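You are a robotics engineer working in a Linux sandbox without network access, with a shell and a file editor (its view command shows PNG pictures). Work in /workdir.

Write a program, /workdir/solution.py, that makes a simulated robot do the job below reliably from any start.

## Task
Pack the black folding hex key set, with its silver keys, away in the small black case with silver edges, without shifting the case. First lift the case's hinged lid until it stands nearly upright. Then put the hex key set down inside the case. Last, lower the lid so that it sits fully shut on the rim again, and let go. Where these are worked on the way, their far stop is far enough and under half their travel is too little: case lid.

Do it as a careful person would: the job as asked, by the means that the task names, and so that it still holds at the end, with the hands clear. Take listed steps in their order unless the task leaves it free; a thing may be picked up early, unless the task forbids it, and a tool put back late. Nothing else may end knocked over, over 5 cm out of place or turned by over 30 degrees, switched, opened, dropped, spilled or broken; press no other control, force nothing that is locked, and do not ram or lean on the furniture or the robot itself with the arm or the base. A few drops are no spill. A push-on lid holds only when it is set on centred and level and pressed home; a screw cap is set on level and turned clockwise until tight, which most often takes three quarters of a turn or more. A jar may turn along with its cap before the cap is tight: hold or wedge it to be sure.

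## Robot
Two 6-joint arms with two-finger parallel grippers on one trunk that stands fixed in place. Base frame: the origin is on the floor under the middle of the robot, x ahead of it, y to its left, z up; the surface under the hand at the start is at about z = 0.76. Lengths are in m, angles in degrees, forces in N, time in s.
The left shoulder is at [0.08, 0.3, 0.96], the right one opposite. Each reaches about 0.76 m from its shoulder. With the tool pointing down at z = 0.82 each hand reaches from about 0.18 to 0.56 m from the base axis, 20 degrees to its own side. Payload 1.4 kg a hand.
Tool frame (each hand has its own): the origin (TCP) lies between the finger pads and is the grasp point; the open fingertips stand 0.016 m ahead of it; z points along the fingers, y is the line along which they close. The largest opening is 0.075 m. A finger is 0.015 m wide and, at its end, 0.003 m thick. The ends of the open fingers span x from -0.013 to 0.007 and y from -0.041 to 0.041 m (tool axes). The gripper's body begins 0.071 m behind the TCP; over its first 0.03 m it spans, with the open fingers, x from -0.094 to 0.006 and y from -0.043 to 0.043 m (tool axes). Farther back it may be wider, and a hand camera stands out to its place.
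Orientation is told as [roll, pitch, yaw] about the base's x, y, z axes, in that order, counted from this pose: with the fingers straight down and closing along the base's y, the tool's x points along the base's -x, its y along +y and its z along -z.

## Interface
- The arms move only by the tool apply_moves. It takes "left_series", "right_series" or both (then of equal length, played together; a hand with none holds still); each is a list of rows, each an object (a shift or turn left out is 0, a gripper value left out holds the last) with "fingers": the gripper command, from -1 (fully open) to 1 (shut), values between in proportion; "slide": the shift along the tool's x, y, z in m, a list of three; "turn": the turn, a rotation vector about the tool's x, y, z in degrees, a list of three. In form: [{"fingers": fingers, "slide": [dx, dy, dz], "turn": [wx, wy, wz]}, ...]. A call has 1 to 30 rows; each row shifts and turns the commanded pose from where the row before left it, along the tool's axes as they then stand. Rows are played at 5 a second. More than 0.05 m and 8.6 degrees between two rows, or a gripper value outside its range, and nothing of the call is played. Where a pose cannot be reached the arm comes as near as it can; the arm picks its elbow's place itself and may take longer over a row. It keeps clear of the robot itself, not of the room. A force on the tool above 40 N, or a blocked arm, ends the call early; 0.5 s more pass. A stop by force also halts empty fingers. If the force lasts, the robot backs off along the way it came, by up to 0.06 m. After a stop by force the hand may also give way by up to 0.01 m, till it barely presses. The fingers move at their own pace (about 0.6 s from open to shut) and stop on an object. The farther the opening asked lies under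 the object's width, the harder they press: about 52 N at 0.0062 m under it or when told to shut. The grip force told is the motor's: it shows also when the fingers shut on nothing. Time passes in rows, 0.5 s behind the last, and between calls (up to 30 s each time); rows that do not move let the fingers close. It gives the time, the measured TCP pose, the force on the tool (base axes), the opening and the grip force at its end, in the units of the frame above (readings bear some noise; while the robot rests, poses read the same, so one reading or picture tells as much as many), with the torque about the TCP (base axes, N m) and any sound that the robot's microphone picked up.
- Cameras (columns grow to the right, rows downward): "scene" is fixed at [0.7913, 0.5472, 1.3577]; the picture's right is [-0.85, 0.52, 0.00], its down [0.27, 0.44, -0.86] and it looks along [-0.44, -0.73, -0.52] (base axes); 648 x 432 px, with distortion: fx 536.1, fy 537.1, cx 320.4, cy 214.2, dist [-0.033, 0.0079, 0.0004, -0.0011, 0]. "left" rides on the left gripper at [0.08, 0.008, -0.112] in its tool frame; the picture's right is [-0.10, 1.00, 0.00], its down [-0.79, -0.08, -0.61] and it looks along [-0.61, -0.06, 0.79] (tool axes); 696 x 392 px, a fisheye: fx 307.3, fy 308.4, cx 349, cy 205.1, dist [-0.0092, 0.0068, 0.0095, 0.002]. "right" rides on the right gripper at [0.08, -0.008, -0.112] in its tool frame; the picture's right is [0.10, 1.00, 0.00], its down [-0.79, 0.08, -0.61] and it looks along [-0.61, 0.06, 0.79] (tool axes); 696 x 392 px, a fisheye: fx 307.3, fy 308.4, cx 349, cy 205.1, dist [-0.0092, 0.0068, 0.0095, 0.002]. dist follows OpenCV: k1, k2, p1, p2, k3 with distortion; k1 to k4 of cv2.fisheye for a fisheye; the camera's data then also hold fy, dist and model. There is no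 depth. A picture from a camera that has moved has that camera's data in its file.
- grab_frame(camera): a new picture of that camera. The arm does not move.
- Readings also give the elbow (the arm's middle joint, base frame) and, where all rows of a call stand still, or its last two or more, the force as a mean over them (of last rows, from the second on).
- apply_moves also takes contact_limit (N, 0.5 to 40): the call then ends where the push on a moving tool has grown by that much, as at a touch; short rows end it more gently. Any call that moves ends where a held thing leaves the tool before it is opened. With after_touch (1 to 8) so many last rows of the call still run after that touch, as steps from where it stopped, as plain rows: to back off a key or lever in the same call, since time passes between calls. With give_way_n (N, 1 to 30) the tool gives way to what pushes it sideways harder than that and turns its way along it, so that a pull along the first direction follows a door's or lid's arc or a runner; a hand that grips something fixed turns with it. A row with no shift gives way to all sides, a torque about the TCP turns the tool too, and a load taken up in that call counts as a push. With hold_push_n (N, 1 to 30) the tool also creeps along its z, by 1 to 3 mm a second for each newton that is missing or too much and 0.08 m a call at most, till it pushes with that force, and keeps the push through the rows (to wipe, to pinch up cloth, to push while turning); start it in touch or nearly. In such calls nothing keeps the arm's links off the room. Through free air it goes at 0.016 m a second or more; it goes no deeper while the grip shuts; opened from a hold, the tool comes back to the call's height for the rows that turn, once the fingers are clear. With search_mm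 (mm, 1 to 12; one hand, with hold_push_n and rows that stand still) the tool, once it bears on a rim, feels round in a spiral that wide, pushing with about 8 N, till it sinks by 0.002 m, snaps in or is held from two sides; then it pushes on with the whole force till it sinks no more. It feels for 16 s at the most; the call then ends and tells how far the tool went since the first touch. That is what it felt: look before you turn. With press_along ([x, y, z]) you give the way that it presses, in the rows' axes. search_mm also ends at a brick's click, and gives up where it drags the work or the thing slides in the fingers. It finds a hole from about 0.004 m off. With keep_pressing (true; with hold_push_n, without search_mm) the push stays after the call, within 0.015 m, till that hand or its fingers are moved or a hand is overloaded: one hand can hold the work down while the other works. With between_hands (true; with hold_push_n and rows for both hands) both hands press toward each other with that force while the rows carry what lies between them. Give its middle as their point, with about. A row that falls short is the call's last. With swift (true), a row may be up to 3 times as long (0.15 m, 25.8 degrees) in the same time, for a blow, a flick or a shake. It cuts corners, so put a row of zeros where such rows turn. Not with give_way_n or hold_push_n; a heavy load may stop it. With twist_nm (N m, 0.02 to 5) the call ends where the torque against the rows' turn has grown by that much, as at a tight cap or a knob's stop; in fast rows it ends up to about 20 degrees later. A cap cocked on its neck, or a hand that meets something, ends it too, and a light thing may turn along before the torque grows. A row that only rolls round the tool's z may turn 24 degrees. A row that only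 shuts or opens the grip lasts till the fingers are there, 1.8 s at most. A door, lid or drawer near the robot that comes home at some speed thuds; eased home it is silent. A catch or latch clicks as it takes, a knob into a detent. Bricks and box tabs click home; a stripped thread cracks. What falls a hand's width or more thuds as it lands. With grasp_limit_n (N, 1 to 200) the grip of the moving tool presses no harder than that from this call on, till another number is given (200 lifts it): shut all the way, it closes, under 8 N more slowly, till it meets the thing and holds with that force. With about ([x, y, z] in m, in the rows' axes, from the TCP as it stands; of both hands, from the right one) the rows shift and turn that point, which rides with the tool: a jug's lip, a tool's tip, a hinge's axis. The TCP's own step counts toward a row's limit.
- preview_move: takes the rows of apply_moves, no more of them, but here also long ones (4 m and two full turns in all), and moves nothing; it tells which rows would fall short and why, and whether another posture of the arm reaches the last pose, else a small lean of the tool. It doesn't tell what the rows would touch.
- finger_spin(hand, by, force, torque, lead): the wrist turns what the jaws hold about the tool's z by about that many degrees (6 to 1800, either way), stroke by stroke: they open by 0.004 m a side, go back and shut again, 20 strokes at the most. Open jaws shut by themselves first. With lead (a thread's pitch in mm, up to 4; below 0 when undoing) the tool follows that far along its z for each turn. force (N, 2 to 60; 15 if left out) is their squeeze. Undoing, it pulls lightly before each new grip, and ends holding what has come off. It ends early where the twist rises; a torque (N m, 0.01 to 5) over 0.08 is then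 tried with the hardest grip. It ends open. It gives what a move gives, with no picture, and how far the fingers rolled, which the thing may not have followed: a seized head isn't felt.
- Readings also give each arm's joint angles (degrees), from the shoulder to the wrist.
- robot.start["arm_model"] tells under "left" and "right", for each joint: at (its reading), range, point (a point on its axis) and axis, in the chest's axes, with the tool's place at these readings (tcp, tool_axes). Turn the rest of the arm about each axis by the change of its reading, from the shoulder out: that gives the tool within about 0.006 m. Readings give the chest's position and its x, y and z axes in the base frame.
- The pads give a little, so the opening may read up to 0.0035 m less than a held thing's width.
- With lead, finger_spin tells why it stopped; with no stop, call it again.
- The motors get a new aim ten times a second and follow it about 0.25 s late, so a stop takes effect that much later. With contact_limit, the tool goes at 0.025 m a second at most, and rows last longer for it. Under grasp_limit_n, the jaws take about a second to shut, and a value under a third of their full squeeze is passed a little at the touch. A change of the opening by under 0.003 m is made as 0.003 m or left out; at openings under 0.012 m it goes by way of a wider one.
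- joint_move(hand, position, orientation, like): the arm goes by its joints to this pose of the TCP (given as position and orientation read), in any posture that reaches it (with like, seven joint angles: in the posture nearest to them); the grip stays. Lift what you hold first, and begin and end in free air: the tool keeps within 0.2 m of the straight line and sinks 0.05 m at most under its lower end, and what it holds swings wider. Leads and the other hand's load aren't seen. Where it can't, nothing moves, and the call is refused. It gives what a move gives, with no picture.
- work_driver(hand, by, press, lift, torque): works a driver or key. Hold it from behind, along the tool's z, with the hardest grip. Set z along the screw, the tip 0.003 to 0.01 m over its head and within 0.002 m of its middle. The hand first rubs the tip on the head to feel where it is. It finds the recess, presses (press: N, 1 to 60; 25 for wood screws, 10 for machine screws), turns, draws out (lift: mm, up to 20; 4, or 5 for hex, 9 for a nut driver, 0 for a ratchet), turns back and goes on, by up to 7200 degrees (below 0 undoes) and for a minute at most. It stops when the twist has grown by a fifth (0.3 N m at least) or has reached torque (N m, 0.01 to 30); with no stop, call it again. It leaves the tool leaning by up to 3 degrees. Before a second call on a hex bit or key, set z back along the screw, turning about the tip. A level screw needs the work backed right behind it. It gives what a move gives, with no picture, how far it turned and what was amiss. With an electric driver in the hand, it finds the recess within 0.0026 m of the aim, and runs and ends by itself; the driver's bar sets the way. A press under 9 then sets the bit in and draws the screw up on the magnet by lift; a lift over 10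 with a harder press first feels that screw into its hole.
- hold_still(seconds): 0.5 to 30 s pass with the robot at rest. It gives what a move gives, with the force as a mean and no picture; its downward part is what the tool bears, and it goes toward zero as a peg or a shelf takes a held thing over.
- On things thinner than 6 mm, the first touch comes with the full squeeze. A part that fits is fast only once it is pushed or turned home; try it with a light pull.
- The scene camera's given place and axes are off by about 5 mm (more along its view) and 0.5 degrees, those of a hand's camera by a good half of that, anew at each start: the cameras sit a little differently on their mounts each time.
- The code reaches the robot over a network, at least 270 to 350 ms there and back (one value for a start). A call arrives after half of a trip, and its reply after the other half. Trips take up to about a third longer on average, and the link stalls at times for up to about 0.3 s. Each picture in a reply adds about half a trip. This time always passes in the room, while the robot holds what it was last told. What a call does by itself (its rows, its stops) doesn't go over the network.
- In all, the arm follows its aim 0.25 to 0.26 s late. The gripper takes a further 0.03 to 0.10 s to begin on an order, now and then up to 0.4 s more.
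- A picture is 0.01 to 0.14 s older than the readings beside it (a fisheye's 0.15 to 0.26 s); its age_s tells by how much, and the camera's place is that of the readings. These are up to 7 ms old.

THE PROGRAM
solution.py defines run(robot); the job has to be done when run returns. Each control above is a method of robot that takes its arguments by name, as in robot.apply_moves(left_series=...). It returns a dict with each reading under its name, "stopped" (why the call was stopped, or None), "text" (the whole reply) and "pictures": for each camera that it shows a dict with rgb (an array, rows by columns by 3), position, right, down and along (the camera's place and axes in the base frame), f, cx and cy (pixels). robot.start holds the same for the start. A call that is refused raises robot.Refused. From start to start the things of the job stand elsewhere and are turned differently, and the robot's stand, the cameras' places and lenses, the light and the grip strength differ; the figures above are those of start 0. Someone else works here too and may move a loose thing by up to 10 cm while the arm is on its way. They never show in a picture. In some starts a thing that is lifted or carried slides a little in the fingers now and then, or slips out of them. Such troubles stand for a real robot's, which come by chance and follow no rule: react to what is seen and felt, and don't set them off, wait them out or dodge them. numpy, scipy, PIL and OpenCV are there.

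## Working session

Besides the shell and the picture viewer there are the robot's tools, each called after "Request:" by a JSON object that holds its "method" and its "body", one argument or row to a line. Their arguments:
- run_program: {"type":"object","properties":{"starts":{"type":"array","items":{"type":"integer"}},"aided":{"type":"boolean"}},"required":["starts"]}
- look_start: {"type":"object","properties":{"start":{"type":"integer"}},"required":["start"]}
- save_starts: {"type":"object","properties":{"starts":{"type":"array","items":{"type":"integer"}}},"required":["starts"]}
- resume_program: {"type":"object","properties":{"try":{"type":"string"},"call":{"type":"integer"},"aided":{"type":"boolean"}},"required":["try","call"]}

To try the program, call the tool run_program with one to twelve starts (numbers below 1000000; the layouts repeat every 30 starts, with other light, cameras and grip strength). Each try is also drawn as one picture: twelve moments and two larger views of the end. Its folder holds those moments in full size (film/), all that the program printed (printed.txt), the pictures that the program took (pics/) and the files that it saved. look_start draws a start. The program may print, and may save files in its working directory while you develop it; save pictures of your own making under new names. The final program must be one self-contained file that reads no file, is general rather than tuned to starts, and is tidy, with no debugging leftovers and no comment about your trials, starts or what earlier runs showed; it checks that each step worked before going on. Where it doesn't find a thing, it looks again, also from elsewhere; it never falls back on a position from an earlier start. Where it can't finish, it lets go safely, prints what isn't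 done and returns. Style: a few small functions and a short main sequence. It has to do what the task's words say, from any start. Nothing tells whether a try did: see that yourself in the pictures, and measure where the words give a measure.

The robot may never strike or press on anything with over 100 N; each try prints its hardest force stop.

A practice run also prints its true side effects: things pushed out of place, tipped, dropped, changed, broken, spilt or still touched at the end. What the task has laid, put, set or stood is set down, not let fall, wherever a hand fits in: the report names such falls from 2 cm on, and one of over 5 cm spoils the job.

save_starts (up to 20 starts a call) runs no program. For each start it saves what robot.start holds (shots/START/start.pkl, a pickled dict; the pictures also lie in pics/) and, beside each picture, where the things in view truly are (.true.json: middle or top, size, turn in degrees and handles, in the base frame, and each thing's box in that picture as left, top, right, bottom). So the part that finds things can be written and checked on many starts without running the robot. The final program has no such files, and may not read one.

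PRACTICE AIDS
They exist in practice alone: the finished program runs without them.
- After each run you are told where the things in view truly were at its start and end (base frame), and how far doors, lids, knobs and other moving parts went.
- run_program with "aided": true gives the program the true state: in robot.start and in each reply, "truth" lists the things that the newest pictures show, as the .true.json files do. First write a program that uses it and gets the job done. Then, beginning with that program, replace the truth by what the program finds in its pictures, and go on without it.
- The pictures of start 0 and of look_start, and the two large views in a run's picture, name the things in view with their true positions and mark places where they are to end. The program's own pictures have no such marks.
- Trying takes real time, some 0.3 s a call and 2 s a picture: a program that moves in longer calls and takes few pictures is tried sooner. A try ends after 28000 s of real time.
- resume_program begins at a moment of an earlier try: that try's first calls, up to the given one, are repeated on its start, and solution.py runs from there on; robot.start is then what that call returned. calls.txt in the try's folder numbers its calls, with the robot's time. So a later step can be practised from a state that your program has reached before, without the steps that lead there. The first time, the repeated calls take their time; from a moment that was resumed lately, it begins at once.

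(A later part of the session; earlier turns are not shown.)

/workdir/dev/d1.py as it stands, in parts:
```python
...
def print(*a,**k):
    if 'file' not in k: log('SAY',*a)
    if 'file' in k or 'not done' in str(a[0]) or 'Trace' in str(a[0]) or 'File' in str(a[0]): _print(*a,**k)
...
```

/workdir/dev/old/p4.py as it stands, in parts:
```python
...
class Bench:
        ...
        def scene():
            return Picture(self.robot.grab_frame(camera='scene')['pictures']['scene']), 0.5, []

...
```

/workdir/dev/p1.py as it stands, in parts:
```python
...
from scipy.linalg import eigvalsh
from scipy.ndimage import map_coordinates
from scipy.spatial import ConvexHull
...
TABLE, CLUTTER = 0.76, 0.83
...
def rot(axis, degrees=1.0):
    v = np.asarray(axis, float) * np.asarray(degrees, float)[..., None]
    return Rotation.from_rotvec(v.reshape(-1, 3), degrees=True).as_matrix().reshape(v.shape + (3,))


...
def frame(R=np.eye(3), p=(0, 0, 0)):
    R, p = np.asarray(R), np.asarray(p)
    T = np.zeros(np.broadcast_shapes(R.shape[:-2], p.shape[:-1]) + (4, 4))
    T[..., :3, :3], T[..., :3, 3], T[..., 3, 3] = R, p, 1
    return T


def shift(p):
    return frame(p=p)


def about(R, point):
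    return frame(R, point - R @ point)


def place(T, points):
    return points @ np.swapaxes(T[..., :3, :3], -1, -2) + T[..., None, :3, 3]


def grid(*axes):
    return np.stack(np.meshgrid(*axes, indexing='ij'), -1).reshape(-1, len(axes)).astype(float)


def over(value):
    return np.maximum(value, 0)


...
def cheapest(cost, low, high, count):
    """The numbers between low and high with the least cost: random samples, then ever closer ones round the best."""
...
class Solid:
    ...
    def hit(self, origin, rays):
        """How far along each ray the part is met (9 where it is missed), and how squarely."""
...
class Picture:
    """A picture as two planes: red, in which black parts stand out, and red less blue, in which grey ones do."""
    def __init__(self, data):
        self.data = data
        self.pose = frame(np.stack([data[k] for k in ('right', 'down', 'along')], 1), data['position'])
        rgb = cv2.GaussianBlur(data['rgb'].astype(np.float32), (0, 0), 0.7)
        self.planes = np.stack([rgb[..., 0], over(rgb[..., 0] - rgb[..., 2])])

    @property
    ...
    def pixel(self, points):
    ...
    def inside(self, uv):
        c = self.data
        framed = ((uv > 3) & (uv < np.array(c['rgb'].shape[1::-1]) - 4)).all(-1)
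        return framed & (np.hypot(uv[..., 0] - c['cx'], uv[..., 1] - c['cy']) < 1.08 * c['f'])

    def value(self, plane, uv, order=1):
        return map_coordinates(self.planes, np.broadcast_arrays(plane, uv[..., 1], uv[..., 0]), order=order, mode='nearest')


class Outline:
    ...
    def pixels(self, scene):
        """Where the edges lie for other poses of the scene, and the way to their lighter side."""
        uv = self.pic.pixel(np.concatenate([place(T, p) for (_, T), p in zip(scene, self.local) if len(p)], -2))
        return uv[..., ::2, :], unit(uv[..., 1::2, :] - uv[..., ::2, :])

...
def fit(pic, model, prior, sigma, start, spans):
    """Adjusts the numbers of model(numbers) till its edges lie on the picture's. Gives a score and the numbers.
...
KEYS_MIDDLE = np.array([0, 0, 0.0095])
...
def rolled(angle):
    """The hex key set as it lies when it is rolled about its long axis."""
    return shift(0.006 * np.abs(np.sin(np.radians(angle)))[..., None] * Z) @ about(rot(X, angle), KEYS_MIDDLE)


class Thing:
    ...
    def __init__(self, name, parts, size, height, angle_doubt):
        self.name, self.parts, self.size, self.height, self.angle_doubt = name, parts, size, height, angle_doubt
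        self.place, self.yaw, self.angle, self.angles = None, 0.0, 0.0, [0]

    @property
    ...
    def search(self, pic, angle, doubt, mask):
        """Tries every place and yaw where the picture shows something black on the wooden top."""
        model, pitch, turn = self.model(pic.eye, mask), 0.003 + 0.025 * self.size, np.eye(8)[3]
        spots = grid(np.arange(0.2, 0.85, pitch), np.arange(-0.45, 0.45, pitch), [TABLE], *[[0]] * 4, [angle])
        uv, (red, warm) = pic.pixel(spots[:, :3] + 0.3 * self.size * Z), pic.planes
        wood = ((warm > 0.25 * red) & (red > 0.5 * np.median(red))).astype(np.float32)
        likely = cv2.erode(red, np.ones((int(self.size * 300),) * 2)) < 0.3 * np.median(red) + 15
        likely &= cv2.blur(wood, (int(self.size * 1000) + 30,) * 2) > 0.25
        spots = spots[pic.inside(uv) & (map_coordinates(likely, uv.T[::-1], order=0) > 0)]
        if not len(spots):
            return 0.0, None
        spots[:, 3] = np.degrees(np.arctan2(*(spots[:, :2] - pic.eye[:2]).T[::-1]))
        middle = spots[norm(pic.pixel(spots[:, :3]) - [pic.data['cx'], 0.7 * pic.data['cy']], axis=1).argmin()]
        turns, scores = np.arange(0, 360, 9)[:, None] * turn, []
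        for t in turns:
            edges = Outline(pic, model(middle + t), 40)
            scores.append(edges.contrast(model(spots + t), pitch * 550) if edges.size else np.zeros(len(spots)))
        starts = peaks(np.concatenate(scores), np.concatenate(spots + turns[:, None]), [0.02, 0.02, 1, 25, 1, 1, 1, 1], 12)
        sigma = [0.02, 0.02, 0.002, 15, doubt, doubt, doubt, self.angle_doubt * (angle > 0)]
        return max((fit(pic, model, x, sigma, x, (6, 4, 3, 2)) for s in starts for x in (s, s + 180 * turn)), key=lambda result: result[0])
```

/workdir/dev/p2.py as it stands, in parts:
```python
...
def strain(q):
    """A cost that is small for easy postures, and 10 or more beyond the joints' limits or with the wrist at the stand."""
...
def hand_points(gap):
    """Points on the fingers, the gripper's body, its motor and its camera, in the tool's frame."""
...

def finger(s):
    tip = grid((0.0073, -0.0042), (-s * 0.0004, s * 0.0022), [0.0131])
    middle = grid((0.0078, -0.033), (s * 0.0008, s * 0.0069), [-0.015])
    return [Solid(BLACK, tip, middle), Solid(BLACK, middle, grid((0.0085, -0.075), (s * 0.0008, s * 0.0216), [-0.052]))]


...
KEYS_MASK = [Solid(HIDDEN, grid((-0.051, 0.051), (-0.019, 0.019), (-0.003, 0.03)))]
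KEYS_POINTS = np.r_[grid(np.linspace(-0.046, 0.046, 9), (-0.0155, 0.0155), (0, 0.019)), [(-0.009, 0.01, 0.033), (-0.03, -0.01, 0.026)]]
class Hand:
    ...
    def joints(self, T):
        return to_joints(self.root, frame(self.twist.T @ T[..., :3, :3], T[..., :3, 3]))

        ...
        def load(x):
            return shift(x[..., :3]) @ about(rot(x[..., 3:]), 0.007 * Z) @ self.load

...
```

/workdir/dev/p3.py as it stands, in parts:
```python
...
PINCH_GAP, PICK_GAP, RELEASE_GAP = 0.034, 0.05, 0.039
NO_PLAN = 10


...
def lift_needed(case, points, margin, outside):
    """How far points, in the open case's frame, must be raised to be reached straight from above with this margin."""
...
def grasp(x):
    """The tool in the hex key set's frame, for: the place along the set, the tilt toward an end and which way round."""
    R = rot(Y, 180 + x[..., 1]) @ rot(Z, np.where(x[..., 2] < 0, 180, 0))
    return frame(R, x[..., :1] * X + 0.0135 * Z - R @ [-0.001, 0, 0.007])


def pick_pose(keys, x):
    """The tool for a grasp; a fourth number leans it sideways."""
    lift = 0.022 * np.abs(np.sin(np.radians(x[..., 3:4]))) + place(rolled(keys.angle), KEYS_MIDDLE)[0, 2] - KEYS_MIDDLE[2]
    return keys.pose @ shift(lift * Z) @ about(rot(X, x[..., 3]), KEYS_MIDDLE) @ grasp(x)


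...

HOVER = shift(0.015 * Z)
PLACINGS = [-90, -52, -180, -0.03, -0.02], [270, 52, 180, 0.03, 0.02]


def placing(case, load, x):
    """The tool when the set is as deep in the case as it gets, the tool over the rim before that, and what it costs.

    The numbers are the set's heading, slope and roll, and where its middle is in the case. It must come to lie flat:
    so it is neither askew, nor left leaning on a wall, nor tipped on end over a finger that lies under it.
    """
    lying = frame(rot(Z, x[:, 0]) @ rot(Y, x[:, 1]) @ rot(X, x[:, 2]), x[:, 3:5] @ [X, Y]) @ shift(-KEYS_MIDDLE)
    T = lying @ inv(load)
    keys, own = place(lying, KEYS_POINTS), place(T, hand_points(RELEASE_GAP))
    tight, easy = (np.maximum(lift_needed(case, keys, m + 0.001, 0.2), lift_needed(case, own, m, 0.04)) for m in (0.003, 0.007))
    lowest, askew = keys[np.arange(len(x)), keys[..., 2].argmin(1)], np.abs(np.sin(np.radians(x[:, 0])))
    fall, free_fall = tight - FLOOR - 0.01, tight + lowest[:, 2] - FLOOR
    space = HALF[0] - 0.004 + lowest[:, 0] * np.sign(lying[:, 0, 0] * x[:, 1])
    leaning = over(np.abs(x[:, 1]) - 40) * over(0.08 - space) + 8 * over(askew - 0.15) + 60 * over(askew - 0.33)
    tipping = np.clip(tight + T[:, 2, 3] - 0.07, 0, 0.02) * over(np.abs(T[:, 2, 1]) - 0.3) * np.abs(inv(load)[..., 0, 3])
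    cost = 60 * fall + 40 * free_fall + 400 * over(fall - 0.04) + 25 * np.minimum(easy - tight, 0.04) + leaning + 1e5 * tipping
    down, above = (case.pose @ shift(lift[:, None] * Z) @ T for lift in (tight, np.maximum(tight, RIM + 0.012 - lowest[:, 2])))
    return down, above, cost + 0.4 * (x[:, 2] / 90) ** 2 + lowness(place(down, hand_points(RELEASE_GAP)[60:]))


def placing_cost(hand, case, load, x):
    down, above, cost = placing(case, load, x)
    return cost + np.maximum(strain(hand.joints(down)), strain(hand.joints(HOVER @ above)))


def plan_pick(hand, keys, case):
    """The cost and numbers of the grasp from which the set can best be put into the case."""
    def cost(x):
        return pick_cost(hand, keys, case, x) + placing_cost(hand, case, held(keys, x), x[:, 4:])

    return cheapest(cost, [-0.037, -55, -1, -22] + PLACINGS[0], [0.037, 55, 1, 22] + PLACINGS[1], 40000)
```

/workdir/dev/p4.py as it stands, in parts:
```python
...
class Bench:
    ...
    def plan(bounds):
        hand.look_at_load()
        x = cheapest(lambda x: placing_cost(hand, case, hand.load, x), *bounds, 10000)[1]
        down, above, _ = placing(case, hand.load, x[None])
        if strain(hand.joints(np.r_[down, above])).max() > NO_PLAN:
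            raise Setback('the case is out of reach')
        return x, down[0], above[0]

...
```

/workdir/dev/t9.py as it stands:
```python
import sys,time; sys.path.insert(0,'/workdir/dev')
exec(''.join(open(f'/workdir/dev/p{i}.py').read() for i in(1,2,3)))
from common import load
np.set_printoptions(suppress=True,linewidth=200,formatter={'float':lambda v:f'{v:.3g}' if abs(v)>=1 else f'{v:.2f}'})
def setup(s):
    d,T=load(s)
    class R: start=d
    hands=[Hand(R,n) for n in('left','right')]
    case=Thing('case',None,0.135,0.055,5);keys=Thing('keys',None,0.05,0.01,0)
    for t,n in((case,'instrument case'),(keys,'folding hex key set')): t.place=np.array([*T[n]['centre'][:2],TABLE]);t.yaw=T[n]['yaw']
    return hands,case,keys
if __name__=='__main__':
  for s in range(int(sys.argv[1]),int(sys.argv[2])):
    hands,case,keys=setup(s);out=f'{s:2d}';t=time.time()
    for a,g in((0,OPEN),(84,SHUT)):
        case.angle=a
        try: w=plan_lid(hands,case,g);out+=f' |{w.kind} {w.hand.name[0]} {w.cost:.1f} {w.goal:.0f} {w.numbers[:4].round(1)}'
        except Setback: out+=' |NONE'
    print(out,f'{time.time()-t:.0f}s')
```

```bash
cd /workdir/dev; python3 - <<'E'
def sub(f,a,b):
    s=open(f).read(); assert s.count(a)==1,(f,a,s.count(a)); open(f,'w').write(s.replace(a,b))
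sub('p1.py',"from scipy.ndimage import map_coordinates","from scipy.ndimage import distance_transform_edt, map_coordinates")
sub('p1.py','''        self.planes = np.stack([rgb[..., 0], over(rgb[..., 0] - rgb[..., 2])])
''','''        self.planes = red, warm = np.stack([rgb[..., 0], over(rgb[..., 0] - rgb[..., 2])])
        self.wood = ((warm > 0.25 * red) & (red > 0.5 * np.median(red))).astype(np.float32)
''')
sub('p1.py','''    def value(self, plane, uv, order=1):''','''    def shows(self, marked, points):
        """Which points fall on marked pixels."""
        uv = self.pixel(points)
        return self.inside(uv) & (map_coordinates(marked, uv.T[::-1], order=0) > 0)

    def covered(self, points, scene):
        """Which points lie in or behind the solids of a scene."""
        rays = points - self.eye
        return np.any([rays[:, 0] > 9] + [s.hit(place(inv(T), self.eye)[0], rays @ T[:3, :3])[0] < 1 for solids, T in scene for s in solids], 0)

    def value(self, plane, uv, order=1):''')
s=open('p1.py').read()
a=s.index("        spots = grid(np.arange(0.2, 0.85, pitch)");b=s.index("        if not len(spots):")
s=s[:a]+'''        likely = cv2.erode(pic.planes[0], np.ones((int(self.size * 300),) * 2)) < 0.3 * np.median(pic.planes[0]) + 15
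        likely &= cv2.blur(pic.wood, (int(self.size * 1000) + 30,) * 2) > 0.25

        def fitting(x):
            middles = x[:, :3] + 0.3 * self.size * Z
            return pic.shows(likely, middles) & ~pic.covered(middles, mask) & self.may_be(middles)

        spots = grid(np.arange(0.2, 0.85, pitch), np.arange(-0.45, 0.45, pitch), [TABLE], *[[0]] * 4, [angle])
        spots = spots[fitting(spots)]
'''+s[b:]
s=s.replace("""        return max((fit(pic, model, x, sigma, x, (6, 4, 3, 2)) for s in starts for x in (s, s + 180 * turn)), key=lambda result: result[0])
""","""        results = [fit(pic, model, x, sigma, x, (6, 4, 3, 2)) for s in starts for x in (s, s + 180 * turn)]
        return max(((score * fitting(x[None])[0], x) for score, x in results), key=lambda result: result[0])
""")
s=s.replace("""        self.place, self.yaw, self.angle, self.angles = None, 0.0, 0.0, [0]
""","""        self.place, self.yaw, self.angle, self.angles, self.may_be = None, 0.0, 0.0, [0], on_top
""")
open('p1.py','w').write(s)

s=open('p3.py').read()
a=s.index('def pick_pose');b=s.index('HOVER =')
s=s[:a]+'''def pick_pose(lying, roll, x):
    """The tool for a grasp of the set that lies so; a fourth number leans it sideways."""
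    lift = 0.022 * np.abs(np.sin(np.radians(x[..., 3:4]))) + place(rolled(roll), KEYS_MIDDLE)[0, 2] - KEYS_MIDDLE[2]
    return lying @ shift(lift * Z) @ about(rot(X, x[..., 3]), KEYS_MIDDLE) @ grasp(x)


def held(roll, x):
    """The pose of the hex key set in the tool's frame, once the fingers have shut on it."""
    return inv(grasp(x)) @ about(rot(X, roll), KEYS_MIDDLE)


def pick_cost(hand, case, lying, roll, x):
    T = pick_pose(lying, roll, x)
    at = place(T, hand_points(PICK_GAP))
    blocked, heights = over(lift_needed(case, place(inv(case.pose), at), 0.008, -1)), at[..., 2] - lying[..., 2:3, 3]
    body = heights[:, FINGER_POINTS:].min(-1)
    sunk = over(-heights.min(-1)) + 0.03 * over(0.035 - body) + over(0.012 - body)
    reach = np.maximum(strain(hand.joints(T)), strain(hand.joints(RAISED @ T)))
    return reach + 10 * (blocked > 0) + 100 * blocked + 2000 * sunk + (x[..., 3] / 20) ** 2 + 0.2 * (x[..., 0] / 0.036) ** 2


'''+s[b:]
s=s.replace("HOVER = shift(0.015 * Z)\nPLACINGS = [-90, -52, -180, -0.03, -0.02], [270, 52, 180, 0.03, 0.02]\n\n\n","")
s=s.replace("NO_PLAN = 10\n","""HOVER, RAISED = shift(0.015 * Z), shift(0.045 * Z)
GRASPS = np.array([[-0.037, -55, -1, -22], [0.037, 55, 1, 22]])
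PLACINGS = np.array([[-90, -52, -180, -0.03, -0.02], [270, 52, 180, 0.03, 0.02]])
NO_PLAN = 10
""")
s=s.replace("[60:]","[FINGER_POINTS:]")
a=s.index('def plan_pick')
s=s[:a]+'''def plan_pick(hand, keys, case):
    """The cost and numbers of the grasp from which the set can best be put into the case."""
    def cost(x):
        return pick_cost(hand, case, keys.pose, keys.angle, x) + placing_cost(hand, case, held(keys.angle, x), x[:, 4:])

    return cheapest(cost, *np.c_[GRASPS, PLACINGS], 40000)


def plan_regrasp(hands, keys, case, pic):
    """A bare place on the top from which the set can best be put into the case, and the hand and grasp that take it there.

    Gives the cost of all that, the hand, the grasp and how the set is to lie.
    """
    cells = grid(np.arange(0.3, 0.7, 0.004), np.arange(-0.26, 0.26, 0.004), [TABLE])
    bare = pic.shows(cv2.medianBlur(pic.wood, 3), cells) | pic.covered(cells, [(KEYS_MASK, keys.pose)])
    space = 0.004 * distance_transform_edt(np.pad(bare.reshape(-1, 130), 1))

    def lying(x):
        return frame(rot(Z, x[..., 6]), x[..., 4:6] @ [X, Y] + keys.place[2] * Z)

    def cost(first, x):
        corners = place(lying(x), KEYS_POINTS)[..., :2]
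        crowded = over(0.024 - map_coordinates(space, np.moveaxis((corners - cells[0, :2]) / 0.004 + 1, -1, 0), order=1).min(-1))
        carrying = pick_cost(first, case, keys.pose, keys.angle, x) + pick_cost(first, case, lying(x), keys.angle, x[:, :4] * [1, 1, 1, 0])
        return 0.5 * carrying + pick_cost(second, case, lying(x), keys.angle, wanted * (np.arange(9) < 3)) + 1000 * crowded

    (packing, wanted), second = min(((cheapest(lambda x: placing_cost(hand, case, held(keys.angle, x), x[:, 4:]), *np.c_[GRASPS, PLACINGS], 40000), hand)
                                     for hand in hands), key=lambda plan: plan[0][0])
    (moving, x), first = min(((cheapest(lambda x: cost(hand, x), *np.c_[GRASPS, [[0.3, -0.26, -180], [0.7, 0.26, 180]]], 20000), hand)
                              for hand in hands), key=lambda plan: plan[0][0])
    return packing + moving, first, x, lying(x)
'''
open('p3.py','w').write(s)
s=open('p2.py').read()
s=s.replace("def finger(s):","FINGER_POINTS = 60  # so many of the hand's points lie on the fingers\n\n\ndef finger(s):")
open('p2.py','w').write(s)
E
cat > t20.py <<'E'
from t9 import *
print(len(hand_points(0.04)),hand_points(0.04)[56:66])
ims=[]
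for s in map(int,sys.argv[1:]):
    hands,case,keys=setup(s);case.angle=86;t=time.time();pic=Picture(load(s)[0]['pictures']['scene'])
    d=min(plan_pick(h,keys,case)[0] for h in hands)
    c,h,x,L=plan_regrasp(hands,keys,case,pic)
    keys.place,keys.yaw=L[:3,3],x[6]
    c2,x2,h2=min(((*plan_pick(h,keys,case),h) for h in hands),key=lambda r:r[0])
    down,above,pc=placing(case,held(0,x2),x2[None,4:]);kp=place(inv(case.pose)@down[0]@held(0,x2),KEYS_POINTS)
    print(s,f'direct {d:.1f} regrasp {c:.1f}',h.name[0],x*[1e3,1,1,1,1,1,1],f'then {c2:.1f}',h2.name[0],x2[:7]*[1e3,1,1,1,1,1,1],'low%.0f'%(kp[:,2].min()*1e3),f'{time.time()-t:.0f}s',flush=True)
    im=pic.data['rgb'][:,:,::-1].copy();im[cv2.medianBlur(pic.wood,3)==0]//=3;im[cv2.medianBlur(pic.wood,3)==0,0]+=60
    for p in pic.pixel(place(L,KEYS_POINTS)): cv2.circle(im,tuple(p.astype(int).tolist()),1,(0,255,0),-1)
    ims.append(im[80:,:480])
cv2.imwrite(f'../viz/stage{sys.argv[1]}.png',np.hstack(ims))
E
export OMP_NUM_THREADS=1 OPENBLAS_NUM_THREADS=1; (python3 t20.py 9 14 20 23 > /tmp/a.txt &  python3 t20.py 25 28 13 8 > /tmp/b.txt; wait); cat /tmp/a.txt; tail -4 /tmp/b.txt; python3 -c "
import cv2,numpy as np
cv2.imwrite('../viz/stage.png',np.vstack([cv2.imread(f'../viz/stage{s}.png') for s in(9,25)]))"
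```

```text
130 [[-0.02 -0.04 -0.06]
 [-0.02 0.04 -0.06]
 [-0.04 -0.04 -0.06]
 [-0.04 0.04 -0.06]
 [-0.06 -0.04 -0.06]
 [-0.06 0.04 -0.06]
 [-0.09 -0.04 -0.06]
 [-0.09 0.04 -0.06]
 [-0.09 -0.04 -0.07]
 [-0.09 -0.04 -0.10]]
9 direct 64.5 regrasp 13.7 l [-31.7 -36.9 0.97 6.19 0.37 -0.14 -54] then 11.4 r [37 -12.1 0.36 5.94 -2.81 -52 8.89] low24 10s
14 direct 15.6 regrasp 4.0 l [-0.25 -36.1 0.98 -0.08 0.40 0.07 -35.9] then 4.8 l [37 -6.26 0.19 -9.2 8.38 -49.4 10.7] low11 9s
20 direct 33.7 regrasp 117.3 l [2.54 -26.3 0.84 0.68 0.37 -0.16 -66.5] then 34.6 r [20.8 35.9 -0.34 11.3 178 34.2 -0.93] low78 10s
23 direct 60.5 regrasp 122.6 l [-14.3 -36.5 0.98 -9.48 0.37 -0.16 -63.8] then 37.0 r [34.9 39.3 0.84 1.28 188 -52 150] low68 10s
25 direct 40.4 regrasp 93.4 r [-0.14 20.3 -0.30 -0.56 0.37 -0.15 -62] then 38.1 r [36.7 38 0.30 7.23 191 -52 150] low69 9s
28 direct 60.2 regrasp 16.3 l [-37 -37.2 0.65 22 0.48 -0.09 -50.7] then 12.3 r [32.1 -16.1 0.16 5.23 5.84 -49.8 5.63] low26 8s
13 direct 11.6 regrasp 3.6 l [-0.20 -33.4 0.42 -0.03 0.45 -0.13 -45.7] then 3.4 r [37 6.9 0.31 1.55 2.46 -51.9 15] low10 10s
8 direct 53.6 regrasp 44.3 l [1.58 36.9 -0.24 -4.15 0.40 0.04 -126] then 49.6 l [2.73 -33.6 -0.59 -3.8 163 44.1 91.2] low98 9s
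```

View /workdir/viz/stage.png

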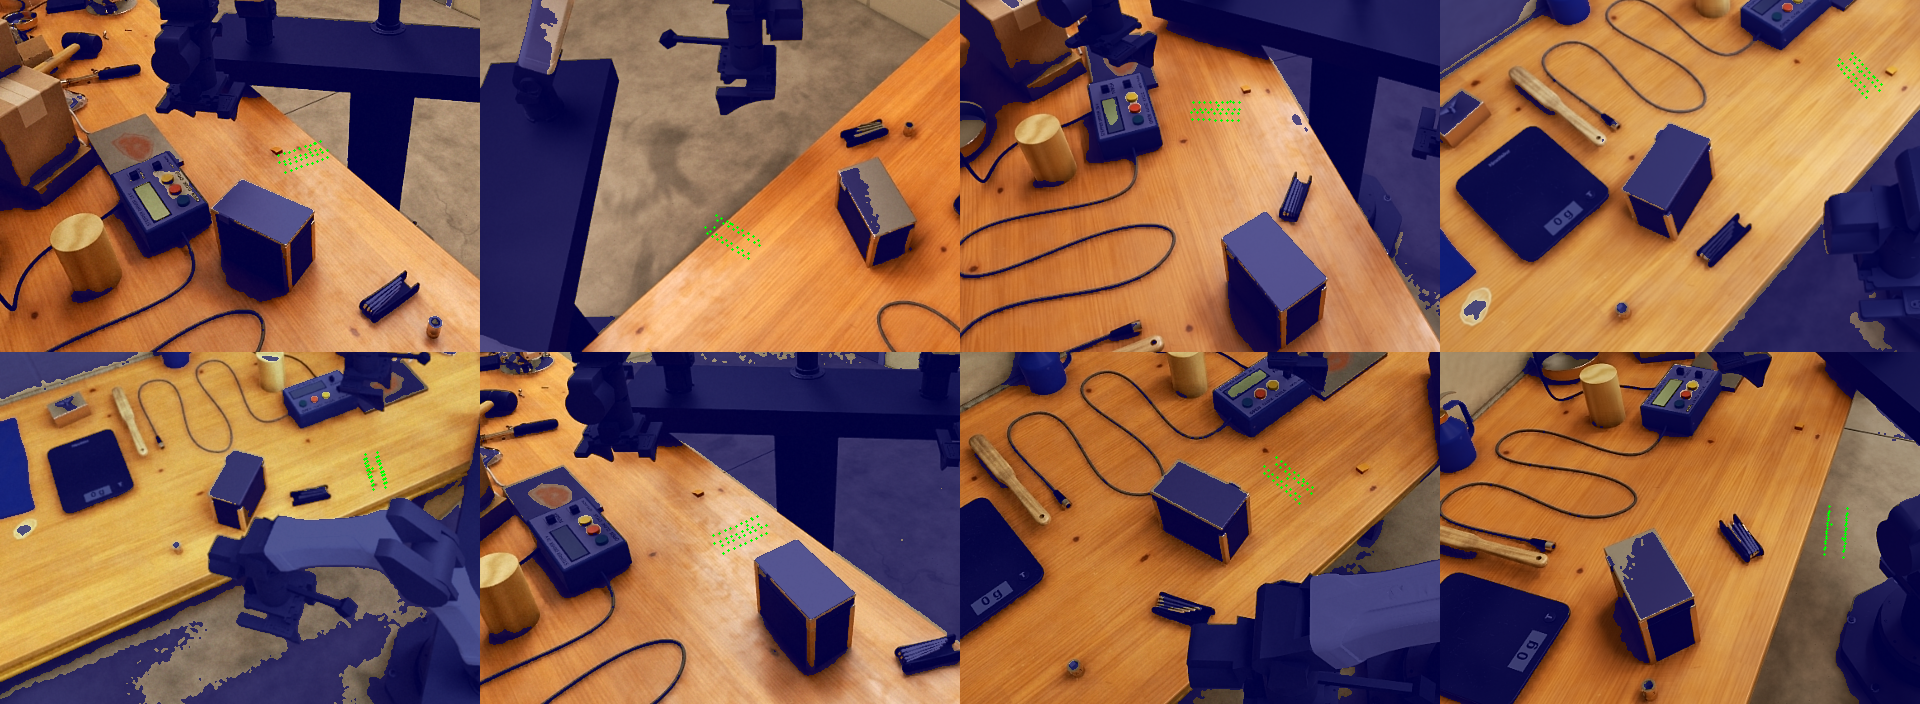

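```bash
cd /workdir/dev; python3 - <<'E'
s=open('p3.py').read()
a=s.index('def plan_regrasp')
s=s[:a]+'''def free_space(pic, keys):
    """A function that gives how far points of the top are from anything but its bare wood and the hex key set."""
    cells = grid(np.arange(200) * 0.004, np.arange(200) * 0.004 - 0.4, [TABLE])
    tint = cv2.medianBlur(pic.planes[1] / (pic.planes[0] + 1), 3)
    usual = np.median(pic.value(1, pic.pixel(cells), 0)[norm(cells - keys.place, axis=1) < 0.08]) / np.median(pic.value(0, pic.pixel(cells), 0)[norm(cells - keys.place, axis=1) < 0.08])
    bare = pic.shows(pic.wood * (tint > 0.75 * usual), cells) | pic.covered(cells, [(KEYS_MASK, keys.pose)])
    space = 0.004 * distance_transform_edt(bare.reshape(200, 200))
    return lambda points: map_coordinates(space, np.moveaxis((points - cells[0])[..., :2] / 0.004, -1, 0), order=1)


def plan_regrasp(hands, keys, case, pic):
    """How to lay the set on a bare place from which it is best put into the case: the whole cost, the hand, the grasp and the place."""
    space = free_space(pic, keys)

    def lying(x):
        return frame(rot(Z, x[..., 6]), keys.place + x[..., 4:6] @ [X, Y])

    def packing(hand, x):
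        return placing_cost(hand, case, held(keys.angle, x), x[:, 4:])

    def moving(hand, x):
        free = space(place(lying(x), KEYS_POINTS)).min(-1)
        there = pick_cost(hand, case, lying(x), keys.angle, x[:, :4] * [1, 1, 1, 0]) + pick_cost(second, case, lying(x), keys.angle, wanted)
        return pick_cost(hand, case, keys.pose, keys.angle, x) + there + 1000 * over(0.04 - free) + 30 * over(0.07 - free) + 5 * norm(x[:, 4:6], axis=1)

    last_cost, wanted, second = best_hand(hands, packing, *np.c_[GRASPS * [1, 0.6, 1, 0], PLACINGS], 40000)
    first_cost, x, first = best_hand(hands, moving, *np.c_[GRASPS, np.outer([-1, 1], [0.3, 0.3, 180])], 20000)
    return first_cost + last_cost, first, x, lying(x)
'''
a=s.index('def plan_pick');b=s.index('def free_space')
s=s[:a]+'''def best_hand(hands, cost, *bounds):
    """The least cost(hand, numbers), its numbers and its hand."""
    return min(((*cheapest(lambda x: cost(hand, x), *bounds), hand) for hand in hands), key=lambda plan: plan[0])


def plan_pick(hands, keys, case):
    """The cost, the numbers and the hand of the grasp from which the set can best be put into the case."""
    def cost(hand, x):
        return pick_cost(hand, case, keys.pose, keys.angle, x) + placing_cost(hand, case, held(keys.angle, x), x[:, 4:])

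    return best_hand(hands, cost, *np.c_[GRASPS, PLACINGS], 40000)


'''+s[b:]
s=s.replace('''    tint = cv2.medianBlur(pic.planes[1] / (pic.planes[0] + 1), 3)
    usual = np.median(pic.value(1, pic.pixel(cells), 0)[norm(cells - keys.place, axis=1) < 0.08]) / np.median(pic.value(0, pic.pixel(cells), 0)[norm(cells - keys.place, axis=1) < 0.08])
    bare = pic.shows(pic.wood * (tint > 0.75 * usual), cells) | pic.covered(cells, [(KEYS_MASK, keys.pose)])
''','''    wood, uv = pic.shows(pic.wood, cells), pic.pixel(cells)
    tint = pic.value(1, uv) / (pic.value(0, uv) + 1)
    usual = np.quantile(tint[norm(cells - keys.place, axis=1) < 0.09], 0.7)
    bare = wood & (tint > 0.72 * usual) | pic.covered(cells, [(KEYS_MASK, keys.pose @ shift(0.004 * k)) for k in (X, -X, Y, -Y)])
''')
s=s.replace("leaning = over(np.abs(x[:, 1]) - 40) * over(0.08 - space) +","leaning = over(np.abs(x[:, 1]) - 30) * (0.6 * over(0.08 - space) + 5 * over(free_fall - 0.03)) +")
open('p3.py','w').write(s)
s=open('t20.py').read()
s=s.replace("print(len(hand_points(0.04)),hand_points(0.04)[56:66])\n","").replace("d=min(plan_pick(h,keys,case)[0] for h in hands)","d=plan_pick(hands,keys,case)[0];sp=free_space(pic,keys)").replace("min(((*plan_pick(h,keys,case),h) for h in hands),key=lambda r:r[0])","plan_pick(hands,keys,case)")
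s=s.replace("im[cv2.medianBlur(pic.wood,3)==0]//=3;im[cv2.medianBlur(pic.wood,3)==0,0]+=60","G=grid(np.arange(0.1,0.8,0.008),np.arange(-0.4,0.4,0.008),[TABLE])\n    for p,v in zip(pic.pixel(G),sp(G)):\n        if v>0.001: cv2.circle(im,tuple(p.astype(int).tolist()),0,(255,0,0) if v>0.04 else (255,255,255),-1)")
open('t20.py','w').write(s)
E
export OMP_NUM_THREADS=1 OPENBLAS_NUM_THREADS=1; (python3 t20.py 9 14 20 23 > /tmp/a.txt &  python3 t20.py 25 28 15 8 > /tmp/b.txt; wait); cat /tmp/a.txt /tmp/b.txt; python3 -c "
import cv2,numpy as np
cv2.imwrite('../viz/stage.png',np.vstack([cv2.imread(f'../viz/stage{s}.png') for s in(9,25)]))"
```

```text
9 direct 69.9 regrasp 12.9 l [-30.7 -36.8 0.93 8.03 -0.30 -0.24 -108] then 10.6 r [-33.4 9.2 -0.91 -4.62 169 52 -17] low20 10s
14 direct 15.3 regrasp 5.7 l [-4.73 -33.6 0.91 -5.15 -0.16 -0.20 -91.9] then 6.0 l [36.9 -9.43 0.78 18.8 5.4 -46.3 9.93] low13 9s
20 direct 33.3 regrasp 37.2 l [2.32 -17.8 0.50 0.25 -0.02 -0.01 -121] then 34.2 r [19.8 40.9 -0.25 -14.6 177 29 -0.05] low79 10s
23 direct 64.3 regrasp 44.0 l [2.7 -36.5 0.39 -11.2 -0.08 -0.08 31.5] then 38.8 r [-37 -42.5 0.72 16.9 6.25 -24.5 -18.7] low85 9s
25 direct 42.6 regrasp 44.6 r [0.25 23.7 -0.39 1.02 0.01 -0.05 145] then 38.7 r [30.3 38.1 -0.73 -7.58 167 31.8 -1.37] low84 10s
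28 direct 52.0 regrasp 55.2 l [-29.2 -41.1 0.38 22 -0.30 -0.25 -129] then 14.3 r [-34 19.1 -0.38 -21.8 189 47.2 -6.63] low27 9s
15 direct 12.7 regrasp 5.2 r [1.13 -36.4 0.87 1.08 -0.07 -0.03 36.2] then 6.3 l [-33.7 7.26 -0.61 -0.70 -7.41 49.4 12.8] low15 11s
8 direct 61.1 regrasp 50.4 r [-13.9 -36.3 0.95 -4.83 -0.03 -0.02 25.2] then 51.7 l [2 -30.9 -0.47 -6.45 160 39.1 88.2] low95 9s
```

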